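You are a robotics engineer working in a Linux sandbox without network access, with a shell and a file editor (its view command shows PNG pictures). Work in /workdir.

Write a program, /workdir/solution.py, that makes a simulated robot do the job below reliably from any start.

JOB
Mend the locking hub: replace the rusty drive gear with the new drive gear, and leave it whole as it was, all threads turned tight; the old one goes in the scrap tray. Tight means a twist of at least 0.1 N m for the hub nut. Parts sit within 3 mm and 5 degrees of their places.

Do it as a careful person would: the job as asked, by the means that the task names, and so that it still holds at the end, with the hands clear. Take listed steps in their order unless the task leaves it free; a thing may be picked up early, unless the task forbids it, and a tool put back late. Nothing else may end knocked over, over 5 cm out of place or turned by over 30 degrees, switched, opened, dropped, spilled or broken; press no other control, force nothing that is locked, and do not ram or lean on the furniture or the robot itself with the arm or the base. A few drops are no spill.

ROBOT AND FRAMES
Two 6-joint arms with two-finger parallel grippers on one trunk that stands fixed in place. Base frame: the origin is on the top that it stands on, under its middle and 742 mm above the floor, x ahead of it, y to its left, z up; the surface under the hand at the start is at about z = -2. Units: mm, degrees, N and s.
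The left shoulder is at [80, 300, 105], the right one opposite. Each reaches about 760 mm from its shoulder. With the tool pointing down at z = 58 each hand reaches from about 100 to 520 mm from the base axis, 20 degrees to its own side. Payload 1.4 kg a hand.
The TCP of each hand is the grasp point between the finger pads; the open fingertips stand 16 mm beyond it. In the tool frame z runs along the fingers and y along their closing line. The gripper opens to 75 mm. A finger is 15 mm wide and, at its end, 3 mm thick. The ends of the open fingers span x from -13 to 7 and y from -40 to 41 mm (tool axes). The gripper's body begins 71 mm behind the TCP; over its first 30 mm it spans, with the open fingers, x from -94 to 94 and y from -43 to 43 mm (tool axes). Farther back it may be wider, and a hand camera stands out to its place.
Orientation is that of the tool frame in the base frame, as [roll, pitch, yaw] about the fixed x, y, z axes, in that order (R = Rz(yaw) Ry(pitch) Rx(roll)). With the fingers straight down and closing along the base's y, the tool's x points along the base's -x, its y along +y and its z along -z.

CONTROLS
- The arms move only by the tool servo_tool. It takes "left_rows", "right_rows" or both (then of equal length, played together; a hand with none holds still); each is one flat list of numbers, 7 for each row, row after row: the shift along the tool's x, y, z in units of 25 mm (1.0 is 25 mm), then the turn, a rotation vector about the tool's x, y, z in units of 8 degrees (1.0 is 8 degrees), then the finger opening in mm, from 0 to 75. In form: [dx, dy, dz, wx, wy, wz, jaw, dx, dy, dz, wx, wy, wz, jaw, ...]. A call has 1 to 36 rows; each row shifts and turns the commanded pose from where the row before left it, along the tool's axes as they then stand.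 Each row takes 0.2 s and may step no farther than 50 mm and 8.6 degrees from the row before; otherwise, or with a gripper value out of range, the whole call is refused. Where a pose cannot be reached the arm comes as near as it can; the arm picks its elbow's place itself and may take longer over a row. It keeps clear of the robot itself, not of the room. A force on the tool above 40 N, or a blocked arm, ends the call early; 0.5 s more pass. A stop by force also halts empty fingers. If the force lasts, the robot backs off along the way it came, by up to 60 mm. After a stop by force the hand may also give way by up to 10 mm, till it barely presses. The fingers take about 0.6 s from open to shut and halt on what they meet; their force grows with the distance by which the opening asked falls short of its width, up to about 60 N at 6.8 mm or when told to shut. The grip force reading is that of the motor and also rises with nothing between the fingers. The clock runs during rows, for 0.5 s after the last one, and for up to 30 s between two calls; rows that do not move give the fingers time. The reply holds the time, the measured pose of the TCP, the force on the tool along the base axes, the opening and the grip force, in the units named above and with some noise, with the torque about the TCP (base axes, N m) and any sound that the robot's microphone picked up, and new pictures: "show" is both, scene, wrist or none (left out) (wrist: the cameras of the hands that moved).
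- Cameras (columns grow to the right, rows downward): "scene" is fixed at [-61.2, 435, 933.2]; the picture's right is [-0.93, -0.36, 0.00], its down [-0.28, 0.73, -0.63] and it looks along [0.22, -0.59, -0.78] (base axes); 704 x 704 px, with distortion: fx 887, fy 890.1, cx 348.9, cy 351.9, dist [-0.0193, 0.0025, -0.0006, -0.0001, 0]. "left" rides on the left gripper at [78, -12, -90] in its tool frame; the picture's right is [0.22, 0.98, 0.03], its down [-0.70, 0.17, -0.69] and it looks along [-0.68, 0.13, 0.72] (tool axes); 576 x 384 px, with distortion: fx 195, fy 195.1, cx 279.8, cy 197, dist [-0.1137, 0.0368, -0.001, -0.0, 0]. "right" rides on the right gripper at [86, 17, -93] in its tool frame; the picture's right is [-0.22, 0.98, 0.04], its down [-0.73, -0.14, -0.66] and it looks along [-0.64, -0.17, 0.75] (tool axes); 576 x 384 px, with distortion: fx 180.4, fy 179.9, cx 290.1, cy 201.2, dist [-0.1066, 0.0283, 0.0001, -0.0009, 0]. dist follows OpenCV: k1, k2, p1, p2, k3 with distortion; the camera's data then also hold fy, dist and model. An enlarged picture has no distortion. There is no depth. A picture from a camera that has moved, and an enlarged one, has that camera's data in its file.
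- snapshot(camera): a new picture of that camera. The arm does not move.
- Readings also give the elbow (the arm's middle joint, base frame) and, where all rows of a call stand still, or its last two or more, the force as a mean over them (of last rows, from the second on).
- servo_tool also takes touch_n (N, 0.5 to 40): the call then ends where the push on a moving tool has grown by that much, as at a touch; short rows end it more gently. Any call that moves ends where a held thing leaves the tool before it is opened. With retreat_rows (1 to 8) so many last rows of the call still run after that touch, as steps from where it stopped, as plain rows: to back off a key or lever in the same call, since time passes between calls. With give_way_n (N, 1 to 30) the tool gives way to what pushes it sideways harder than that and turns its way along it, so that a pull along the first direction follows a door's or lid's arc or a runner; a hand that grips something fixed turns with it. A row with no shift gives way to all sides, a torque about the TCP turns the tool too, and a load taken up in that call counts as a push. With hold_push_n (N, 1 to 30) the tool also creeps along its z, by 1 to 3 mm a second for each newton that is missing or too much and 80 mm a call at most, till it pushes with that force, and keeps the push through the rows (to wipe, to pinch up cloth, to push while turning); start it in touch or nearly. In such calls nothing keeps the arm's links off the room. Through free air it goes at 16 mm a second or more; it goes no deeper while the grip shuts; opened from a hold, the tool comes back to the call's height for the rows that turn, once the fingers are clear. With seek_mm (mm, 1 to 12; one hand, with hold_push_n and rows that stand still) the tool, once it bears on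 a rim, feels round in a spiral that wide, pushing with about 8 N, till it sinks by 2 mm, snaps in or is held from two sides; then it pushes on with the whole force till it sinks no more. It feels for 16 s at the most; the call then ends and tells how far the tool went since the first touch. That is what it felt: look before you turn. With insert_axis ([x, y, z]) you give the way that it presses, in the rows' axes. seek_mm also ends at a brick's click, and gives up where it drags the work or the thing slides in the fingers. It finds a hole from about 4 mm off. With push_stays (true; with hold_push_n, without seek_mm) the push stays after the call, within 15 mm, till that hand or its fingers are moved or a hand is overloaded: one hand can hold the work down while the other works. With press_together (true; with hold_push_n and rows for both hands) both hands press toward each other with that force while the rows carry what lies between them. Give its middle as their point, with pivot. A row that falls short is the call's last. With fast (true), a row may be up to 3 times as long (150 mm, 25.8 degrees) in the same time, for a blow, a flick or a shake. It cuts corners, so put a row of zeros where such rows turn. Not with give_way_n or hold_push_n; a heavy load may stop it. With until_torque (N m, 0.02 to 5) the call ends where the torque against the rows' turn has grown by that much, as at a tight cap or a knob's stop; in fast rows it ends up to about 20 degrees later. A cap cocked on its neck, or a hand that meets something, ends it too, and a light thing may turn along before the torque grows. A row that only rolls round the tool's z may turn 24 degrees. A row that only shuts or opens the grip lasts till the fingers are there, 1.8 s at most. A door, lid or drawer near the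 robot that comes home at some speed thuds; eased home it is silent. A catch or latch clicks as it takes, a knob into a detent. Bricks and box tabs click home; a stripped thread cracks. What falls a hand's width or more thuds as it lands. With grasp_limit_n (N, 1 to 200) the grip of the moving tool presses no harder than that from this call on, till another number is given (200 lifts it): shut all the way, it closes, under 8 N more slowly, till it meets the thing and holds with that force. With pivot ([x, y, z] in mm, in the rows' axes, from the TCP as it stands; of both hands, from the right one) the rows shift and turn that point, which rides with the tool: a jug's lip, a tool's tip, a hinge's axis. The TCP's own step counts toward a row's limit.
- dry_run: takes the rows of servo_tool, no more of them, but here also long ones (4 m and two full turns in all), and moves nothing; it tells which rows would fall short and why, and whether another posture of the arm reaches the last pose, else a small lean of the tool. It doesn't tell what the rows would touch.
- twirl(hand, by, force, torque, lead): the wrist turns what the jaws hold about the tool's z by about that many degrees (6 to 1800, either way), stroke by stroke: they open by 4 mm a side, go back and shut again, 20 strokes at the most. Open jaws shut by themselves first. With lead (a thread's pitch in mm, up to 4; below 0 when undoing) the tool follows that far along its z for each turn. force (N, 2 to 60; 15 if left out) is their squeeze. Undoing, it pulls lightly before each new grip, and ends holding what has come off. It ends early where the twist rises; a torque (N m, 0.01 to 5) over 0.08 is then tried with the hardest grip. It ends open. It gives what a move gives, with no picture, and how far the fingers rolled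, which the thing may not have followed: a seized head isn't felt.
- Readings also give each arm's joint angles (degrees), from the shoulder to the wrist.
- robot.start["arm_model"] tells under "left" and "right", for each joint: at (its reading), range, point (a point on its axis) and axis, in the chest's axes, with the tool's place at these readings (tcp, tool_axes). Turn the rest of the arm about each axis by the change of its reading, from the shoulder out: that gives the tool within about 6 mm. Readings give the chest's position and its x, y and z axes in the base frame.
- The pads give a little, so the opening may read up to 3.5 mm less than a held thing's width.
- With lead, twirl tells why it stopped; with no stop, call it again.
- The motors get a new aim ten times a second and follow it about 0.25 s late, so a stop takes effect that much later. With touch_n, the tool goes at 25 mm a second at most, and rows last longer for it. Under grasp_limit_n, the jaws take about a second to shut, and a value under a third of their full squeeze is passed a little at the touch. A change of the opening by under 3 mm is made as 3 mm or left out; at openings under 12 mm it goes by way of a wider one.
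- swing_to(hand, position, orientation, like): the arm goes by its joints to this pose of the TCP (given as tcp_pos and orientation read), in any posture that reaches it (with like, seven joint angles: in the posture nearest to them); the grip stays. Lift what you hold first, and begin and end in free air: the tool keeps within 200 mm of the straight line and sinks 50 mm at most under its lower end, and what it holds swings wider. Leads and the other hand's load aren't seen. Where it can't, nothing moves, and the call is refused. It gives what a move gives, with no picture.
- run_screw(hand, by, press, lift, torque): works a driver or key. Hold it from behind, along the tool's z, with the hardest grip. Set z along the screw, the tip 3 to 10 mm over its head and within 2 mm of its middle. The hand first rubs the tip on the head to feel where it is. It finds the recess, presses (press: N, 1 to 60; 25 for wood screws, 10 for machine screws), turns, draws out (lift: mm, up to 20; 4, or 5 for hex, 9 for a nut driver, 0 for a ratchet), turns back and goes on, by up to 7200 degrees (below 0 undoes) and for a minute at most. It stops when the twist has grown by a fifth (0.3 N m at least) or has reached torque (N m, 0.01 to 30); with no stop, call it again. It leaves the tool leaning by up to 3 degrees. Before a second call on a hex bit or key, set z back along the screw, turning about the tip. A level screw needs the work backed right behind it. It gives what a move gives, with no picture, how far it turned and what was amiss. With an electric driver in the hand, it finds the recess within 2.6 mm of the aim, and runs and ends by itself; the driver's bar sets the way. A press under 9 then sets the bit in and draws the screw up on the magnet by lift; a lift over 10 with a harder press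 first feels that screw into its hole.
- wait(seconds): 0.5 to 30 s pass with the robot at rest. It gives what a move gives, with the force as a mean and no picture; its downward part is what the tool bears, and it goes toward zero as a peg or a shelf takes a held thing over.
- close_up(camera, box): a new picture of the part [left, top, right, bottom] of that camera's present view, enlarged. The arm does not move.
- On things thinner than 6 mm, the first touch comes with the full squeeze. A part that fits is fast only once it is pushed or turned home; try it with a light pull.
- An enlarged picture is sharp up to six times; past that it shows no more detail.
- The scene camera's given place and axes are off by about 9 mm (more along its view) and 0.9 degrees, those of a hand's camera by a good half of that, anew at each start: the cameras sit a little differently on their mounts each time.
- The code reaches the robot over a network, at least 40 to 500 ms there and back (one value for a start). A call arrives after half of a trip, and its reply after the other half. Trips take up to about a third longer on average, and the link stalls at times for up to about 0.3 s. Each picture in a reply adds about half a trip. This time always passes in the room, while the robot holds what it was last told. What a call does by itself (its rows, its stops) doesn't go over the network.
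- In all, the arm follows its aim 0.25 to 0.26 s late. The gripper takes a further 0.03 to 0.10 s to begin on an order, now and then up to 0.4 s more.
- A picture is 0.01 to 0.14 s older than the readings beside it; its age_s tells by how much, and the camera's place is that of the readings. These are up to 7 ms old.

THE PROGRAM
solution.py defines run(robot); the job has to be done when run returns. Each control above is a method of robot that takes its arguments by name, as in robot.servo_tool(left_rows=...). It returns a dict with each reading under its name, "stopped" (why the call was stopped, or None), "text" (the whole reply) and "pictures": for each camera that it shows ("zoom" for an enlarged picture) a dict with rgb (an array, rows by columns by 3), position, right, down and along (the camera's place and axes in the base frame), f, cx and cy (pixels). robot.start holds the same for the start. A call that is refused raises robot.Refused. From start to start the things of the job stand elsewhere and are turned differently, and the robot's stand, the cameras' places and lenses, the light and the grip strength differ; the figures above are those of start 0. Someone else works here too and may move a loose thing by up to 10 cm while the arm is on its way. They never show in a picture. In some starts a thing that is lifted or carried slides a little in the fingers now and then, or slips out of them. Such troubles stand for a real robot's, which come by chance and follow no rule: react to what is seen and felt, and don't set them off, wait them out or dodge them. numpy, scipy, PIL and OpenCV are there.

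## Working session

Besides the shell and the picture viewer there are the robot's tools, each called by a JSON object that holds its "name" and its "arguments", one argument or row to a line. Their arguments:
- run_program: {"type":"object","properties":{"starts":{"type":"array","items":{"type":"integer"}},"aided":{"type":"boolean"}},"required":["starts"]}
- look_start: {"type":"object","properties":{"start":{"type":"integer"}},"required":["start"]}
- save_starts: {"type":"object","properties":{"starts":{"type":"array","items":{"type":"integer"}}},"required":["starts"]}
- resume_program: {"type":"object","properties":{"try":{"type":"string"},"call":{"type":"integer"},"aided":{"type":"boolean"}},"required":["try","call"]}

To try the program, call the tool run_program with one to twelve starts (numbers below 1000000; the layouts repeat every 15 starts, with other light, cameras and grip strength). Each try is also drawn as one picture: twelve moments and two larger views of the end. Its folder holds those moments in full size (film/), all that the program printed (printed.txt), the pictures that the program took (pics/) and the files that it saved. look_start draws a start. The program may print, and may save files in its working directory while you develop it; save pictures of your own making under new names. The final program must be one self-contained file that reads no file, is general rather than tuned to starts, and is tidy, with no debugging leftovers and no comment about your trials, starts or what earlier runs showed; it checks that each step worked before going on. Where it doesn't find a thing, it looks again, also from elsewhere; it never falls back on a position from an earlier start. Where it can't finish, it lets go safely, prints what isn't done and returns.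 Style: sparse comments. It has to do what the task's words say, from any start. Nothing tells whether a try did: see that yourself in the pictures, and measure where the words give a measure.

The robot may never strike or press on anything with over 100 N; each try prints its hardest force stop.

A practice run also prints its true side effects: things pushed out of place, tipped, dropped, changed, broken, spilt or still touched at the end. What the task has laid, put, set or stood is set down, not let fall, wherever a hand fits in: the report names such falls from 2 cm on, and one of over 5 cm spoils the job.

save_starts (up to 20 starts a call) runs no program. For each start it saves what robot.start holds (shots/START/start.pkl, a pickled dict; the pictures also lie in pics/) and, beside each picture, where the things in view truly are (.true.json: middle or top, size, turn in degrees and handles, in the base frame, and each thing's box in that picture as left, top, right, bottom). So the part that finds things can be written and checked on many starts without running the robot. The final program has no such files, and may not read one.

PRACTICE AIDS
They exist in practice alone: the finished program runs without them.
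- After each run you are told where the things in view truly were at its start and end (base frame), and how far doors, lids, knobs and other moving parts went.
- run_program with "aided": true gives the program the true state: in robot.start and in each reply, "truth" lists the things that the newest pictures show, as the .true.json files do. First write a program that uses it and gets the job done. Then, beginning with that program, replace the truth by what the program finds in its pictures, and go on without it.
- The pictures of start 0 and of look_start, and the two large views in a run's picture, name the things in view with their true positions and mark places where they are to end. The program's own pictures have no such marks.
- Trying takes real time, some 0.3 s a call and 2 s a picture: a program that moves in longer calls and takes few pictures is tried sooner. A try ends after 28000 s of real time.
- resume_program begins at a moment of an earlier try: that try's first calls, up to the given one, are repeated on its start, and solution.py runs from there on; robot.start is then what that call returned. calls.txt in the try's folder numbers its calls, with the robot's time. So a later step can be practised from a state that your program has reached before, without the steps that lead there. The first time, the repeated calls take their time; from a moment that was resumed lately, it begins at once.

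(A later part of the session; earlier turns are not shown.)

```bash
cd /workdir/dev && cat src/c_arm.py src/d_bench.py
```

```text
# ---------------------------------------------------------------- arms

JOINTS = [0, 1, 3, 4, 5, 6]
FLIP = frame(w=(0, 180, 0))
TIP = 15.5


class Stuck(Exception):
    pass


def hand(p, yaw, lean=0.):
    """A tool pose with the fingers down; the camera then looks along yaw. lean swings the fingers that way."""
    return frame(p, (0, 0, yaw)) @ FLIP @ frame(w=(0, -lean, 0))


def heading(T):
    return np.degrees(np.arctan2(-T[..., 0, 1], T[..., 1, 1]))


def between(A, B, pace=25., turn=7.):
    """Even steps from pose A to pose B, without A."""
    d = gap(A, B)
    n = int(np.ceil(max(norm(d[:3]) / pace, norm(d[3:]) / turn, 1e-6)))
    return [A @ step(d * i / n) for i in range(1, n + 1)]


class Camera:
    """The fixed camera; camera is its pose as far as known."""

    def __init__(self, robot, side):
        self.robot, self.side, self.lens = robot, side, View(robot.start["pictures"][side])
        self.mount = self.lens.told

    @property
    def camera(self):
        return self.mount

    def seen(self, picture):
        view = View(picture)
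        view.pose = self.camera
        return view

    def look(self):
        return self.seen(self.robot.snapshot(camera=self.side)["pictures"][self.side])

    def zoom(self, points):
        """An enlarged picture that holds these points, as far as they are in view."""
        box = self.lens.box(apply(inv(self.camera), points))
        return self.seen(self.robot.close_up(camera=self.side, box=box)["pictures"]["zoom"]) if box else self.look()


class Arm(Camera):
    """One arm with its camera, and a model of where the tool truly is for what the motors read."""

    # Expected size of the joints' offsets, of their sag and of the mounting's shift and turn.
    SLACK = np.array([2, 1, 1.2, 2, 2.5, 3.5, .5, .5, .5, 2, 2, 2, .15, .15, .5])
    # How far each joint trails its aim.
    FRICTION = np.array([.22, .38, .43, .3, .25, .35])

    def __init__(self, robot, side):
        super().__init__(robot, side)
        model, chest = robot.start["arm_model"][side], np.array(robot.start["chest position"])
        self.zero, self.limits = np.array(model["at"])[JOINTS], np.array(model["range"])[JOINTS]
        self.points, axes = np.array(model["point"])[JOINTS] + chest, np.array(model["axis"])[JOINTS]
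        self.axes = axes / norm(axes, axis=1, keepdims=True)
        self.twists = np.zeros((6, 4, 4))
        self.twists[:, :3, :3] = np.cross(np.eye(3), self.axes[:, None])
        self.twists[:, :3, 3] = np.cross(self.points, self.axes)
        self.tool = frame(model["tcp"] + chest)
        self.tool[:3, :3] = Rotation.from_matrix(np.array(model["tool_axes"]).T).as_matrix()
        self.base = self.points[0, :2]
        self.errors, self.rest, self.sightings = np.zeros(len(self.SLACK)), np.eye(4), []
        self.jaw, self.load, self.hold, self.width = 75., None, None, 0.
        self.take(robot.start)
        self.aim = self.meant = self.q
        self.mount = inv(self.read) @ self.lens.told

    def take(self, reply):
        get = lambda name: np.array(reply[f"{self.side}_{name}"], float)
        self.read = frame(get("tcp_pos"))
        self.read[:3, :3] = Rotation.from_euler("xyz", get("orientation"), degrees=True).as_matrix()
        self.q = self.solve(self.read, get("joint angles")[JOINTS])[0]
        self.opening, self.force, self.torque = float(get("opening")), get("contact_force"), get("torque")
        return reply

    def chain(self, q):
        """The tool's pose and a point on and the direction of each joint's axis; q may be a stack."""
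        a = np.radians(q - self.zero)[..., None, None]
        links = np.eye(4) + np.sin(a) * self.twists + (1 - np.cos(a)) * (self.twists @ self.twists)
        for i in range(1, 6):
            links[..., i, :, :] = links[..., i - 1, :, :] @ links[..., i, :, :]
        turned = lambda v: (links[..., :3, :3] @ v[..., None])[..., 0]
        return links[..., 5, :, :] @ self.tool, turned(self.points) + links[..., :3, 3], turned(self.axes)

    def solve(self, goal, q):
        for _ in range(30):
            T, points, axes = self.chain(q)
            turn = np.cross(T[..., :3, :3], goal[..., :3, :3], axis=-2).sum(-1) / 2
            miss = np.concatenate([goal[..., :3, 3] - T[..., :3, 3], 200 * turn], -1)
            if abs(miss).max() < .005:
                break
            J = np.concatenate([np.cross(axes, T[..., None, :3, 3] - points), 200 * axes], -1)
            change = np.degrees(np.linalg.solve(J @ J.swapaxes(-1, -2) + 25 * np.eye(6), J @ miss[..., None])[..., 0])
            q = q + change / np.maximum(1, abs(change).max(-1, keepdims=True) / 25)
        return q, norm(miss, axis=-1) < .1

    def offsets(self, q, errors):
        _, points, axes = self.chain(q)
        arms = (points[..., 5:, :] + points[..., [2, 3, 5], :]) / 2 - points[..., 1:4, :]
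        offsets = errors[:6] + 0 * q
        offsets[..., 1:4] -= errors[6:9] * np.cross(axes[..., 1:4, :], arms)[..., 2] / 200
        return offsets

    def truly(self, q, errors):
        return step(errors[9:15]) @ self.chain(q + self.offsets(q, errors))[0]

    def pose_at(self, q):
        return self.truly(q, self.errors) @ self.rest

    @property
    def pose(self):
        return self.pose_at(self.q)

    @property
    def camera(self):
        return self.pose @ self.mount

    def joints_for(self, goal, spare=1.5):
        """The readings that truly put the tool at goal (may be a stack), and whether they are in range."""
        goal = inv(step(self.errors[9:15])) @ np.asarray(goal) @ inv(self.rest)
        out = bearing(np.moveaxis(goal[..., :2, 3] - self.base, -1, 0))
        q = np.array([0, 10, 100, 70, 90, 0.]) + 0 * out[..., None]
        q[..., 0], q[..., 5] = out * self.axes[0, 2], wrap(heading(goal) - out) * np.sign(self.axes[5, 2])
        bent, solved = self.solve(goal, q)
        q = bent - self.offsets(bent - self.offsets(bent, self.errors), self.errors)
        return q, solved & ((q > self.limits[:, 0] + spare) & (q < self.limits[:, 1] - spare)).all(-1)

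    def follow(self, path, start=None, **options):
        """Runs through joint angles, each aimed ahead by what friction holds back."""
        q = self.q if start is None else start
        lead, aim, rows = self.aim - q, self.chain(self.aim)[0], []
        for onward in path:
            way, q = onward - q, onward
            ease = np.where((way * lead > 0) & (abs(lead) > self.FRICTION), 2, .6)
            lead = lead + (np.sign(way) * self.FRICTION - lead) * np.minimum(1, abs(way) / ease)
            for ahead in between(aim, self.chain(q + lead)[0], 48, 25 if options.get("fast") else 8.4):
                rows.append(gap(aim, ahead))
                aim = ahead
        far, self.meant, self.aim = abs(q - self.q) > 2, q, q + lead
        stopped = self.play(rows + [np.zeros(6)], **options)
        if norm(self.force) < 3.5 and norm(self.torque) < .15:
            log("   #miss", (self.q - self.meant) * far, np.round(lead / self.FRICTION, 1) * far)
            lead = self.aim - self.q + .3 * far * (self.q - self.meant)
            self.aim = self.q + np.clip(lead, -self.FRICTION - 1.5, self.FRICTION + 1.5)
        return stopped

    def play(self, rows, **options):
        """Tells whether the rows ended early for a harmless reason."""
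        for i in range(0, len(rows), 36):
            flat = [float(x) for row in rows[i:i + 36] for x in (*row[:3] / 25, *row[3:] / 8, self.jaw)]
            reply = self.take(self.robot.servo_tool(**{f"{self.side}_rows": flat}, **options))
            if reply["stopped"] or "out of reach" in reply["text"]:
                self.aim = self.meant = self.q
            slipped = "left the tool" in reply["text"]
            if self.load:
                thing, self.load.pose = self.load, self.pose @ self.hold
                if slipped or self.opening < self.width - 7:
                    self.load, thing.lost = None, True
                    raise Stuck(f"the {thing.name} slipped out of the fingers")
            if reply["stopped"] and not slipped and "torque" not in reply["stopped"]:
                raise Stuck(reply["stopped"])
            if self.aim is self.q:
                return bool(reply["stopped"])
        return False

    def move(self, *goals, pace=25., turn=7., start=None, **options):
        """Leads the tool along straight lines through true poses."""
        poses = [self.pose_at(self.q if start is None else start)]
        for goal in goals:
            poses += between(poses[-1], goal, pace, turn)
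        path, fine = self.joints_for(poses[1:], spare=-1)
        if not fine.all():
            raise Stuck("a place is out of the arm's reach")
        return self.follow(path, start, **options)

    def press(self, *goals, pace=2.5, **options):
        """Moves the aim on from where it was; the soft joints give about 1 N for each mm held back."""
        return self.move(*goals, pace=pace, start=self.meant, **options)

    def settle(self, goal, within=.5, tries=3):
        for _ in range(tries):
            miss = gap(self.pose, goal)
            if norm(miss[:3]) > within or norm(miss[3:]) > .5 + within / 2:
                self.move(goal, pace=10)

    def relax(self):
        poses = [self.chain(self.aim)[0]]
        poses += between(poses[0], self.read, 5)
        self.aim = self.meant = self.q.copy()
        self.play([gap(*pair) for pair in zip(poses, poses[1:])])

    def grip(self, jaw, force=200):
        self.jaw = float(np.clip(jaw, 0, 75))
        self.play([np.zeros(6)], grasp_limit_n=force)

    def let_go(self, by=12):
        self.load = None
        self.grip(self.opening + by)

    def seen(self, picture):
        view = super().seen(picture)
        for hull in finger_hulls(self.opening):
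            view.cover(apply(inv(self.mount), hull))
        return view

    def finger_shot(self):
        half = self.opening / 2
        corners = [[x, side * y, z] for x, y, z in ((14, half, 25), (7, half + 18, -45)) for side in (1, -1)]
        view = self.zoom(apply(self.pose, corners))
        view.pose, view.open[:] = inv(self.read) @ view.told, 1
        return view, lambda eye: finger_edges(eye, 2 * half)

    def balls(self, q, jaw=None):
        """Balls (x, y, z, r) that cover the hand and the forearm at a stack of joint angles."""
        balls = np.vstack([hand_balls(self.opening if jaw is None else jaw), [*self.mount[:3, 3], 26]])
        points = self.chain(q)[1]
        along = np.linspace(0, 1, 6)[:, None]
        links = np.concatenate([points[:, 2:3] + along * (points[:, 3:4] - points[:, 2:3]), points[:, 4:5]], 1)
        return np.concatenate([carried(self.pose_at(q), balls), np.insert(links, 3, 38, axis=2)], 1)


# ---------------------------------------------------------------- the bench

CELL = 4.
CELLS = np.stack(np.meshgrid(np.arange(-400, 701, CELL), np.arange(-852, 853, CELL), indexing="ij"), -1)
# The robot's own mast and shoulders as solids, each with its yaw added.
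ROBOT = np.array([(0, 0, 0, 0, 64, 60, 0), (0, 0, 0, 0, 52, 120, 0), (0, 0, 0, 0, 34, 2000, 0)]
                 + [(60, y, 0, 0, 52, 150, 0) for y in (-300, 300)], float)


def cell_of(points):
    at = np.clip(np.round((points[..., :2] - CELLS[0, 0]) / CELL).astype(int), 0, np.array(CELLS.shape[:2]) - 1)
    return at[..., 0], at[..., 1]


def beside(points, solids):
    """The level distance of each point from each solid."""
    solids = solids.astype(np.float32)
    d = points[..., None, :2].astype(np.float32) - solids[:, :2]
    c, s = polar(1, solids[:, 6])
    u = abs(d[..., 0] * c + d[..., 1] * s) - solids[:, 2]
    v = abs(d[..., 1] * c - d[..., 0] * s) - solids[:, 3]
    return np.hypot(np.maximum(u, 0), np.maximum(v, 0)) + np.minimum(np.maximum(u, v), 0) - solids[:, 4]


def apart(side, above):
    """The distance from the nearest of some upright prisms, given the level and the upward one from each."""
    return (np.hypot(np.maximum(side, 0), np.maximum(above, 0)) + np.minimum(np.maximum(side, above), 0)).min(-1)


class Bench:
    """What stands on the table, and ways for the hands round it."""

    # Postures to pass through: distance from the shoulder, height and lean.
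    PERCHES = [(200, 205, 13), (290, 200, 14), (200, 250, 26), (360, 200, 24), (420, 200, 34), (300, 270, 32)]
    # Anything unknown is taken to rise steeply from its near side, in terraces at these depths.
    TERRACES = np.arange(0, 140, 8)

    def __init__(self, arms):
        self.arms, self.things, self.level = arms, [], 0.
        self.bare = (abs(CELLS[..., 0] - 160) < 160) & (abs(CELLS[..., 1]) < 520)
        self.room = np.full(self.bare.shape + self.TERRACES.shape, 100, np.float16)

    def cells(self, height=0.):
        return np.insert(CELLS, 2, self.level + height, axis=2)

    def votes(self, view):
        """Above zero where this view shows bare table, below zero where it shows something else."""
        cells = self.cells()
        uv = view.pixels(cells)
        bare = view.sample(uv, view.bare(cells[self.bare]))
        return view.shows(uv) * (bare - .3) / norm(cells - view.pose[:3, 3], axis=2) ** 3

    def chart(self, bare):
        self.bare = bare
        solids = self.solids()
        known = (bare | [beside(row, solids).min(-1) < 14 for row in CELLS]).astype(np.uint8)
        known = cv2.morphologyEx(known, cv2.MORPH_CLOSE, np.ones((3, 3)))
        behind, depth = known == 0, 0
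        for back in np.arange(0, self.TERRACES[-1] + CELL, CELL):
            behind &= known[cell_of(CELLS - back * unit(CELLS))] == 0
            depth += CELL * behind
        within = lambda mask: CELL * cv2.distanceTransform(mask.astype(np.uint8), cv2.DIST_L2, 5).clip(0, 200)
        self.room = np.stack([(within(depth <= d) - within(depth > d)).astype(np.float16) for d in self.TERRACES], -1)

    def tray_in(self, views):
        """The largest red oblong that these views show on the table, or None."""
        tray = np.zeros(self.bare.shape, np.uint8)
        for view in views:
            red = (tones(view.img)[..., RED] > .27) * view.open
            tray |= np.minimum(*(view.sample(uv, red) * view.shows(uv) for uv in map(view.pixels, map(self.cells, (5, 28)))))
        tray = cv2.morphologyEx(tray * (sum(map(self.votes, views)) < 0), cv2.MORPH_OPEN, np.ones((3, 3)))
        patches = cv2.findContours(tray, cv2.RETR_EXTERNAL, cv2.CHAIN_APPROX_SIMPLE)[0]
        for patch in sorted(patches, key=cv2.contourArea, reverse=True):
            hull = (CELL * cv2.convexHull(patch)[:, 0, ::-1] + CELLS[0, 0]).astype(np.float32)
            middle, (a, b), yaw = cv2.minAreaRect(hull)
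            if min(a, b) > 90 and max(a, b) < 240 and cv2.contourArea(hull) > .8 * a * b:
                tray = Thing(tray_kind(a / 2, b / 2), frame([*middle, self.level], (0, 0, yaw)))
                if self.bare[abs(beside(CELLS, tray.solids()[:1])[..., 0] - 25) < 10].mean() > .3:
                    return tray
        return None

    def room_at(self, points):
        """How far these points lie from anything unknown; below zero within it."""
        return self.room[..., 0][cell_of(points)].astype(float)

    def solids(self, skip=()):
        skip = [*skip] + [arm.load for arm in self.arms]
        return np.vstack([ROBOT] + [thing.solids() for thing in self.things if thing not in skip and not thing.lost])

    def leeway(self, balls):
        """The gap to anything unknown, which is shunned but not barred, as it may well be flat."""
        above = balls[..., 2:3] - self.level - 32 - 1.9 * self.TERRACES
        return (apart(self.room[cell_of(balls)], above) - balls[..., 3]).min(-1)

    def clearance(self, arm, q, jaw=None, skip=(), under_way=False):
        """The least gap round the hand at each of a stack of joint angles."""
        balls = arm.balls(q, jaw)
        if under_way and arm.load:
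            hull = apply(arm.hold, arm.load.hull(-1))
            balls = np.concatenate([balls, carried(arm.pose_at(q), np.insert(hull, 3, 2, axis=1))], 1)
        solids = self.solids(skip)
        gaps = apart(beside(balls, solids), balls[..., 2:3] - solids[:, 5])
        if under_way:
            other = self.other(arm)
            far = other.balls(other.q[None])[0]
            far = np.vstack([far[far[:, 3] > 5], [*other.pose[:3, 3], 55]])
            to_other = (norm(balls[..., None, :3] - far[:, :3], axis=-1) - far[:, 3] - 20).min(-1)
            gaps = np.min([gaps, to_other, balls[..., 2] - self.level], 0)
        gaps = np.minimum((gaps - balls[..., 3]).min(-1), np.maximum(self.leeway(balls), 3.5))
        wrist = arm.pose_at(q) @ (-30, 0, -100, 1)
        return np.minimum(gaps, norm(wrist[:, :2] - arm.base, axis=1) - 136)

    def other(self, arm):
        return self.arms[arm is self.arms[0]]

    def ease(self, arm, tools, jaw, rise, skip=(), wary=False):
        """How well the hand fits at each of these poses and on its way down to them; -inf where it doesn't."""
        (low, fine), (high, also) = (arm.joints_for(raised(tools, dz), spare) for dz, spare in ((0, 3), (rise, .5)))
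        worth, fine = np.full(len(tools), -np.inf), fine & also
        if fine.any():
            gaps = np.minimum(*(self.clearance(arm, q[fine], jaw, skip) for q in (low, high)))
            stretch = np.maximum(abs(norm(tools[fine, :2, 3] - arm.base, axis=1) - 250), 50)
            balls = arm.balls(low[fine], jaw)
            into, over = np.maximum([-self.leeway(balls), (balls[..., 3] - self.room_at(balls)).max(-1)], 0)
            cost = .05 * abs(low[fine, 5]) + .12 * stretch + 5 * into + .15 * over
            worth[fine] = np.where((gaps > .8) & (into * wary < 3), 10 * np.clip(gaps, 0, 30) ** .5 - cost, -np.inf)
        return worth

    def perch(self, arm, out, roll, index=0):
        r, z, lean = self.PERCHES[index]
        return np.r_[arm.joints_for(hand([*arm.base + polar(r, out), z], out, lean))[0][:5], roll]

    def vantages(self, arm, point):
        """Three postures from which the hand's camera sees this point from different sides."""
        out = bearing(point[:2] - arm.base)
        perches = [self.perch(arm, out + swing, 0, i)[:5] for i in range(4) for swing in range(-45, 46, 15)]
        q = np.array([np.r_[perch, roll] for perch in perches for roll in range(-105, 106, 15)])
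        P = inv(arm.pose_at(q) @ arm.mount) @ np.r_[point, 1]
        fine = (abs(arm.lens.project(P) / arm.lens.size - (.5, .32)) < (.2, .16)).all(1) & (abs(q[:, 0]) < 140)
        if fine.any():
            fine[fine] = self.clearance(arm, q[fine], 75, under_way=True) > 15
        q, far = q[fine], P[fine, 2]
        return q[[np.argmin(far + way * q[:, 5] + abs(q[:, 5])) for way in (0, 3, -3)]] if len(q) else []

    def route(self, arm, goal):
        """A path of joint angles to goal that keeps as clear as it can."""
        perches = [self.perch(arm, 0, 0, i)[1:5] for i in range(len(self.PERCHES))]
        over = lambda q: [[]] + [[np.r_[q[0], perch, q[5]]] for perch in perches]
        ahead = [np.r_[q[0] / 2, perches[0], q[5]] for q in (arm.q, goal)]
        line = arm.pose_at(np.linspace(arm.q, goal, 7))
        hops, fine = arm.joints_for([raised(pose, line[:, 2, 3].max() + dz - pose[2, 3]) for pose in line for dz in (12, 25)])
        ways = []
        for vias in [[q] for q in hops[fine]] + [a + b + c for b in ([], ahead) for a in over(arm.q) for c in over(goal)]:
            path = [arm.q]
            for q in vias + [goal]:
                path += list(np.linspace(path[-1], q, int(np.ceil(abs((q - path[-1]) / [5, 5, 5, 5, 5, 7]).max())) + 1)[1:])
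            ways.append(np.array(path + [goal]))
        cheapest, chosen = np.inf, None
        for path in sorted(ways, key=len):
            if len(path) >= cheapest:
                break
            fine = np.repeat(path, 2, 0)
            fine = (fine[1:] + fine[:-1]) / 2
            gaps = self.clearance(arm, fine, max(arm.jaw, arm.opening), under_way=True)
            gone = np.r_[0, np.cumsum(norm(np.diff(arm.pose_at(fine)[:, :3, 3], axis=0), axis=1))]
            need = np.minimum(22, np.minimum(gaps[0] + .12 * gone, gaps[-1] + .12 * (gone[-1] - gone)) - 2)
            leeway = self.leeway(arm.balls(path))
            cost = len(path) + 10 * max(0, (need - gaps).max()) + 5 * max(0, min(0, *leeway[[0, -1]]) - leeway.min())
            if cost < cheapest and gaps.min() > min(.5, gaps[0] - 1):
                cheapest, chosen = cost, path[1:]
        if chosen is None:
            raise Stuck("there is no clear way for the hand")
        return chosen

    def go(self, arm, q):
        arm.follow(self.route(arm, np.clip(q, arm.limits[:, 0] + .5, arm.limits[:, 1] - .5)))

    def travel(self, arm, goal):
        q, fine = arm.joints_for(goal, spare=-1)
        if not fine:
            raise Stuck("a place is out of the arm's reach")
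        self.go(arm, q)

    def withdraw(self, arm):
        home = self.perch(arm, 25 * np.sign(arm.base[1]), 0)
        if abs(arm.q - home).max() > 8:
            self.go(arm, home)
```

```bash
cd /workdir/dev && cat -n src/e_eyes.py
```

```text
     1	
     2	
     3	# ---------------------------------------------------------------- finding things
     4	
     5	def recognise(view, thing, middle):
     6	    """Fits a thing that may lie any way up near this point."""
     7	    model, fits = thing.model(), []
     8	    upended = frame((0, 0, thing.height), (180, 0, 0))
     9	
    10	    def refined(guesses, reach, pitch, count, doubt):
    11	        return best(align([(view, model)], hint.pose, doubt, 24) for hint in scan(view, model, guesses, reach, pitch, count))
    12	
    13	    for tilts, wobble, bonus in (({0: 1}, .7, .04), ({180: 1}, .7, 0), ({102 if thing.kind is NUT else 90: 30}, 3, 0),
    14	                                 ({15: 6, 32: 10, 50: 14, 70: 18}, 6, -.04)):
    15	        lies = np.array([lie @ spin(a) for lie in thing.lies(middle, tilts) for a in range(0, 360, 95)])
    16	        facing = lies[:, :3, 2] @ (view.pose[:3, 3] - middle) > 0
    17	        for side in np.unique(facing):
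    18	            rough = refined(lies[facing == side], 9, 1.5, 4, [3, 3, 3, wobble, wobble, 5])
    19	            spins = [rough.pose @ spin(a) for a in range(0, thing.kind.period, 5)]
    20	            fit = best([rough, refined(spins, 2, 1, 3, [2, 2, 2, wobble, wobble, 3])])
    21	            fits.append(Fit(fit.share + bonus, fit.pose))
    22	    share, pose = best(fits)
    23	    return Fit(share, pose @ upended if tilt(pose) > 95 and thing.kind not in (NUT, CAP) else pose)
    24	
    25	
    26	class Surveyor:
    27	    """Finds the hub, learns from it where the hands truly are, and keeps track of the loose things."""
    28	
    29	    SEEN = .3
    30	
    31	    def __init__(self, robot):
    32	        self.scene, self.arms = Camera(robot, "scene"), [Arm(robot, side) for side in ("left", "right")]
    33	        self.bench = Bench(self.arms)
    34	        self.hub = self.cap = self.tray = self.arm = None
    35	
    36	    def look_outs(self, arms):
    37	        """Takes each hand round the table, and yields it wherever it has a new view."""
    38	        for arm in arms:
    39	            self.make_way(arm)
    40	            for swing, roll in ((55, 90), (0, 90), (-55, 90), (-55, -90), (0, -90), (55, -90)):
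    41	                self.bench.go(arm, self.bench.perch(arm, swing * np.sign(arm.base[1]), roll))
    42	                yield arm
    43	            self.bench.withdraw(arm)
    44	
    45	    def survey(self):
    46	        bench = self.bench
    47	        for arm in self.arms:
    48	            out, arm.sightings = bearing(arm.pose[:2, 3] - arm.base), []
    49	            if arm.pose[2, 3] < 145:
    50	                arm.move(hand([*arm.base + polar(210, out), 150], out))
    51	        taken = [(arm, arm.q, arm.look()) for arm in self.look_outs(self.arms)]
    52	        views = [self.scene.look()] + [view for _, _, view in taken]
    53	        self.find_hub(views)
    54	        for arm in self.arms:
    55	            if arm is not self.arm:
    56	                bench.withdraw(self.arm)
    57	                self.calibrate(arm, bench.vantages(arm, self.hub.spot(40)[:3, 3]))
    58	                bench.withdraw(arm)
    59	        fit = self.behold(self.scene, 15)
    60	        if fit.share > self.SEEN:
    61	            self.scene.mount = views[0].pose = self.hub.pose @ inv(fit.pose) @ self.scene.camera
    62	        for arm, q, view in taken:
    63	            view.pose = arm.pose_at(q) @ arm.mount
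    64	            keep("look", arm, view)
    65	        keep("look", None, views[0])
    66	        bench.level = self.hub.spot(-1)[2, 3]
    67	        bench.chart(sum(map(bench.votes, views)) > 0)
    68	        return views
    69	
    70	    # ---- the hub, and where the hands are
    71	
    72	    def find_hub(self, views):
    73	        bench = self.bench
    74	        self.hub = hub = Thing(HUB, np.eye(4))
    75	        bench.things, self.cap = [hub], None
    76	        bare = sum(map(bench.votes, views)) > 0
    77	        for group in (views[:1], views[1:]):
    78	            for hint in self.hints(group, hub, (200, 0), 520)[:2]:
    79	                hub.pose = hint.pose
    80	                bench.chart(bare)
    81	                self.arm = arm = min(self.arms, key=lambda arm: norm(arm.base - hub.at[:2]))
    82	                out = bearing(hub.at[:2] - arm.base)
    83	                lean = max(0, norm(hub.at[:2] - arm.base) - 280) / 6
    84	                above = (arm.joints_for(frame(hub.at + (0, 0, z), (*polar(lean + more, out - 90), 0)) @ hand((0, 0, 0), out + yaw))[0]
    85	                         for z, yaw, more in ((208, 0, 15), (183, 65, 7), (183, -65, 7), (172, 0, 5)))
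    86	                if lean < 25 and self.calibrate(arm, above):
    87	                    return
    88	                bench.withdraw(arm)
    89	        raise Stuck("the hub wasn't found")
    90	
    91	    def calibrate(self, arm, postures):
    92	        fingers = []
    93	        for q, jaw in zip(postures, (75, 40, 20, 60)):
    94	            arm.jaw = jaw
    95	            self.bench.go(arm, q)
    96	            fingers.append(arm.finger_shot())
    97	            hints = scan(*fingers[-1], [frame((0, 0, z)) for z in range(-12, 13, 3)], 18, 1.5)
    98	            fit = best(align(fingers, hint.pose, [3, 2, 3, .5, .5, .5], 40) for hint in hints)
    99	            arm.mount = inv(fit.pose) @ fingers[-1][0].pose
   100	            log("fingers", fit.share, gap(np.eye(4), fit.pose))
   101	            first = not self.arm.sightings
   102	            fit = self.behold(arm, 8 if arm.sightings else 18, range(0, 360, 90 if first else 360))
   103	            if fit.share > self.SEEN:
   104	                if first:
   105	                    self.hub.pose = frame(self.hub.at, (0, 0, bearing(fit.pose[:2, 0])))
   106	                camera = inv(fit.pose) @ arm.camera
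   107	                camera[:3, 3] /= self.hub.size
   108	                arm.sightings.append((arm.q, camera))
   109	                self.refit()
   110	            elif first:
   111	                break
   112	        return len(arm.sightings) > 0
   113	
   114	    def refit(self):
   115	        """Explains all sightings of the hub by errors of the arms and by the hub's place and size."""
   116	        hub, count = self.hub, len(Arm.SLACK)
   117	        placed = lambda x: (hub.pose @ frame(x[:3], (0, 0, x[3])), hub.size + x[4] / 100)
   118	
   119	        def misses(x):
   120	            (pose, size), out = placed(x), [x[:5] / [30, 30, 10, 10, 8]]
   121	            for arm, errors in zip(self.arms, x[5:].reshape(-1, count)):
   122	                noise = np.repeat([.3, .1] if arm is self.arm else [1, .2], 3)
   123	                out += [gap(arm.truly(q, errors) @ arm.mount, pose @ frame(C[:3, 3] * (size - 1)) @ C) / noise
   124	                        for q, C in arm.sightings] + [errors / Arm.SLACK]
   125	            return np.concatenate(out)
   126	
   127	        x = least_squares(misses, np.concatenate([np.zeros(5)] + [arm.errors for arm in self.arms]), max_nfev=6).x
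   128	        hub.pose, size = placed(x)
   129	        hub.resize(size)
   130	        for arm, errors in zip(self.arms, x[5:].reshape(-1, count)):
   131	            arm.errors, arm.rest = errors, np.eye(4)
   132	        log("refit", hub.at, hub.yaw, round(hub.size * 100, 1), norm(misses(np.r_[np.zeros(5), x[5:]])))
   133	
   134	    def behold(self, eye, doubt=3., turns=(0,)):
   135	        """Fits the hub to a picture of its whole and one of its top."""
   136	        hub = self.hub
   137	        model = hub.model(capped=not self.cap or norm(self.cap.at - self.cap.seat[:3, 3]) < 10, dial=not self.cap)
   138	
   139	        def shot(pose, *rings):
   140	            view = eye.zoom(apply(pose, hub.size * np.vstack([ring(r, z, 12)[:, :3] for r, z in rings])))
   141	            if eye is not self.scene and eye.load:
   142	                view.cover(apply(inv(eye.mount) @ eye.hold, eye.load.hull()))
   143	            return view, model
   144	
   145	        shots, guesses = [shot(hub.pose, (124 + 2 * doubt, 0), (39 + 2 * doubt, 120))], [hub.pose]
   146	        if doubt > 4:
   147	            hints = scan(shots[0][0], scaled(hub_rough, hub.size), [hub.pose @ spin(a) for a in range(-12, 13, 4)], 4 * doubt, 4, 2)
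   148	            guesses = [hint.pose @ spin(a) for hint in hints for a in turns[:2]]
   149	        rough = best(align(shots, guess, [doubt] * 3 + [.5 + doubt / 6] * 3, 200) for guess in guesses)
   150	        shots.append(shot(rough.pose, (48, 112)))
   151	        fit = best(align(shots, rough.pose @ spin(a), [1, 1, 1, .5, .5, .5]) for a in turns)
   152	        log("behold", eye.side, rough.share, fit.share, gap(hub.pose, fit.pose))
   153	        keep("hub", None, shots[0][0], fit=fit.pose, s=hub.size, skip=doubt < 4 and fit.share > .5)
   154	        return fit
   155	
   156	    def sight(self, arm):
   157	        """Corrects what is left of the hand's error where it now stands."""
   158	        for doubt in (3, 8):
   159	            fit = self.behold(arm, doubt)
   160	            if fit.share > .4:
   161	                arm.rest = arm.rest @ inv(arm.pose) @ self.hub.pose @ inv(fit.pose) @ arm.pose
   162	                return
   163	        raise Stuck("the hub isn't to be seen")
   164	
   165	    # ---- loose things
   166	
   167	    def hints(self, views, thing, near, reach, tilts=None):
   168	        """The likeliest poses of a thing, by its rough outline."""
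   169	        pitch, turns = (8, range(0, 90, 10)) if thing is self.hub else (3, (0,))
   170	        tiles = np.unique(np.round((CELLS[::5, ::5] - near) / (24 * pitch)).reshape(-1, 2), axis=0) * 24 * pitch
   171	        tiles = np.insert(tiles[norm(tiles, axis=1) < reach] + near, 2, self.bench.level, axis=1)
   172	        tiles = tiles[np.minimum(*(norm(tiles[:, :2] - arm.base, axis=1) for arm in self.arms)) < 520]
   173	        lies = [spin(a) for a in turns]
   174	        if tilts:
   175	            lies += thing.lies((0, 0, thing.radius), tilts)
   176	            tiles = np.r_[tiles, [self.hub.spot(z, 30, a)[:3, 3] for z in (45, 85) for a in range(45, 360, 90)]]
   177	        rough, found = scaled(thing.kind.rough, thing.size), []
   178	        for view in views:
   179	            eye = view.pose[:3, 3]
   180	            shown = (abs(view.pixels(tiles) / view.size - .5) < .6).all(1) & (norm(tiles - eye, axis=1) < 3.5 * eye[2])
   181	            for tile in tiles[shown]:
   182	                share, pose = scan(view, rough, frame(tile) @ lies, 12 * pitch, pitch, 1)[0]
   183	                pose = pose if thing is self.hub else self.grounded(thing, pose, eye)
   184	                if pose is not None and (tilts or pose[2, 3] < self.bench.level + 3):
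   185	                    found.append(Fit(share, pose))
   186	            view.known_slopes.clear()
   187	        found.sort(key=lambda fit: -fit.share)
   188	        places = np.array([fit.pose[:2, 3] for fit in found])
   189	        return [fit for i, fit in enumerate(found[:30]) if (norm(places[:i] - places[i], axis=1) > thing.radius + 6).all()]
   190	
   191	    def grounded(self, thing, pose, eye):
   192	        """Slides a pose along the line of sight to where something bears it; None if the thing can't be there."""
   193	        bench, middle = self.bench, apply(pose, (0, 0, thing.height / 2))
   194	        ray = (middle - eye) / (middle[2] - eye[2])
   195	        alike = (NUT, SPRING) if thing.kind is NUT else (NEW_GEAR, OLD_GEAR) if thing.kind.edges is gear_edges else ()
   196	        if any(norm(np.cross(other.middle - eye, unit(ray))) < other.radius + 2
   197	               for other in bench.things if other is not thing and other.kind in alike):
   198	            return None
   199	        heights, solids = bench.level + np.arange(120, -1, -2), bench.solids([thing])
   200	        points = eye + np.outer(heights + middle[2] - apply(pose, thing.hull())[:, 2].min() - eye[2], ray)
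   201	        floors = np.where(beside(points, solids) < thing.radius / 3, solids[:, 5], bench.level).max(1)
   202	        first = np.argmax(heights <= floors + 1)
   203	        return frame(points[first] - middle) @ pose if first and bench.room_at(points[first]) > -36 else None
   204	
   205	    def inspect(self, eye, thing, guess, reach=10., turn=180., doubt=None, sure=None):
   206	        """Looks closely for a thing near guess, and notes its pose if it is there."""
   207	        view, model = eye.zoom(apply(guess, thing.hull(reach + 2))), thing.model()
   208	        turn, doubt = min(turn, thing.kind.period / 2), doubt or ((2, 2, 2, 5, 5, 8) if tilt(guess) > 9 else (1, 1, 2, .7, .7, 3))
   209	        guesses = [guess] + [hint.pose for hint in scan(view, model, [guess @ spin(a) for a in np.arange(-turn, turn + 1, 5)], reach, 1)]
   210	        fit = best(align([(view, model)], pose, doubt, 40) for pose in guesses)
   211	        log("inspect", thing.name, eye.side, fit.share, gap(guess, fit.pose))
   212	        keep(thing.name, None, view, fit=fit.pose, guess=guess, s=thing.size, hub=self.hub.pose, share=fit.share)
   213	        found = fit.share > (sure or (.23 if reach < 5 else .34))
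   214	        if found:
   215	            thing.pose = fit.pose
   216	        return found
   217	
   218	    def discern(self, eye, thing, hint):
   219	        """Looks closely for a thing that may lie any way up."""
   220	        middle = apply(hint, (0, 0, thing.height / 2))
   221	        view = eye.zoom(middle + (1.2 * thing.radius + 10) * np.r_[np.eye(3), -np.eye(3)])
   222	        fit = recognise(view, thing, middle)
   223	        log("discern", thing.name, eye.side, fit.share, middle, apply(fit.pose, (0, 0, thing.height / 2)), tilt(fit.pose), truth_of(thing.name, self.hub, middle))
   224	        keep("dis " + thing.name, None, view, fit=fit.pose, guess=hint, s=thing.size, hub=self.hub.pose, share=fit.share, middle=middle)
   225	        return fit
   226	
   227	    def outlooks(self, places):
   228	        """Yields cameras, each with the place and reach of its search: first nearby, then all round the table."""
   229	        bench = self.bench
   230	        for place in places:
   231	            arm = min(self.arms, key=lambda arm: norm(arm.base - place) - 100 * (arm is self.arm))
   232	            self.make_way(arm)
   233	            for q in bench.vantages(arm, np.r_[place, bench.level]):
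   234	                arm.jaw = 75
   235	                bench.go(arm, q)
   236	                yield arm, place, 220
   237	            yield self.scene, place, 220
   238	        self.make_way()
   239	        for eye in chain([self.scene], self.look_outs(sorted(self.arms, key=lambda arm: arm is not self.arm))):
   240	            yield eye, (100, 0), 900
   241	
   242	    def search(self, thing, places=None):
   243	        """Finds a thing that isn't where it was, content with less the longer it takes."""
   244	        found = Fit(0, None)
   245	        for count, (eye, near, reach) in enumerate(self.outlooks([thing.at[:2]] if places is None else places)):
   246	            view = eye.look()
   247	            if thing.kind in (NUT, SPRING):
   248	                view.only_golden()
   249	            hints = self.hints([view], thing, near, reach)[:2]
   250	            if thing.lost or thing.tumbled or count > 2:
   251	                hints += self.hints([view], thing, near, reach, {50: 6, 100: 8})[:3]
   252	            keep("wide " + thing.name, None, view, hints=[tuple(h) for h in hints], near=near, reach=reach, things=[(t.name, t.pose) for t in self.bench.things])
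   253	            for hint in hints:
   254	                if hint.share > max(.12, best(hints).share / 2) and found.share < .5:
   255	                    fit = self.discern(eye, thing, hint.pose)
   256	                    if self.grounded(thing, fit.pose, eye.camera[:3, 3]) is not None:
   257	                        found = best([found, fit])
   258	            if found.share > max(.32, .47 - .04 * count):
   259	                thing.pose, thing.lost = found.pose, False
   260	                return
   261	        raise Stuck(f"the {thing.name} wasn't found")
   262	
   263	    def find_tray(self, views):
   264	        """Notes where the tray is; if these views don't show it, looks round the table."""
   265	        bench = self.bench
   266	        tray = bench.tray_in(views) or bench.tray_in([eye.look() for eye in chain(self.look_outs(self.arms), [self.scene])])
   267	        if not tray:
   268	            raise Stuck("the scrap tray wasn't found")
   269	        bench.things, self.tray = [thing for thing in bench.things if thing is not self.tray] + [tray], tray
   270	        bench.chart(bench.bare)
   271	        log("tray", tray.at, tray.yaw, tray.shape[0, 2:4] * 2)
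   272	
   273	    def make_way(self, arm=None):
   274	        for other in [self.bench.other(arm)] if arm else self.arms:
   275	            self.bench.withdraw(other)
```

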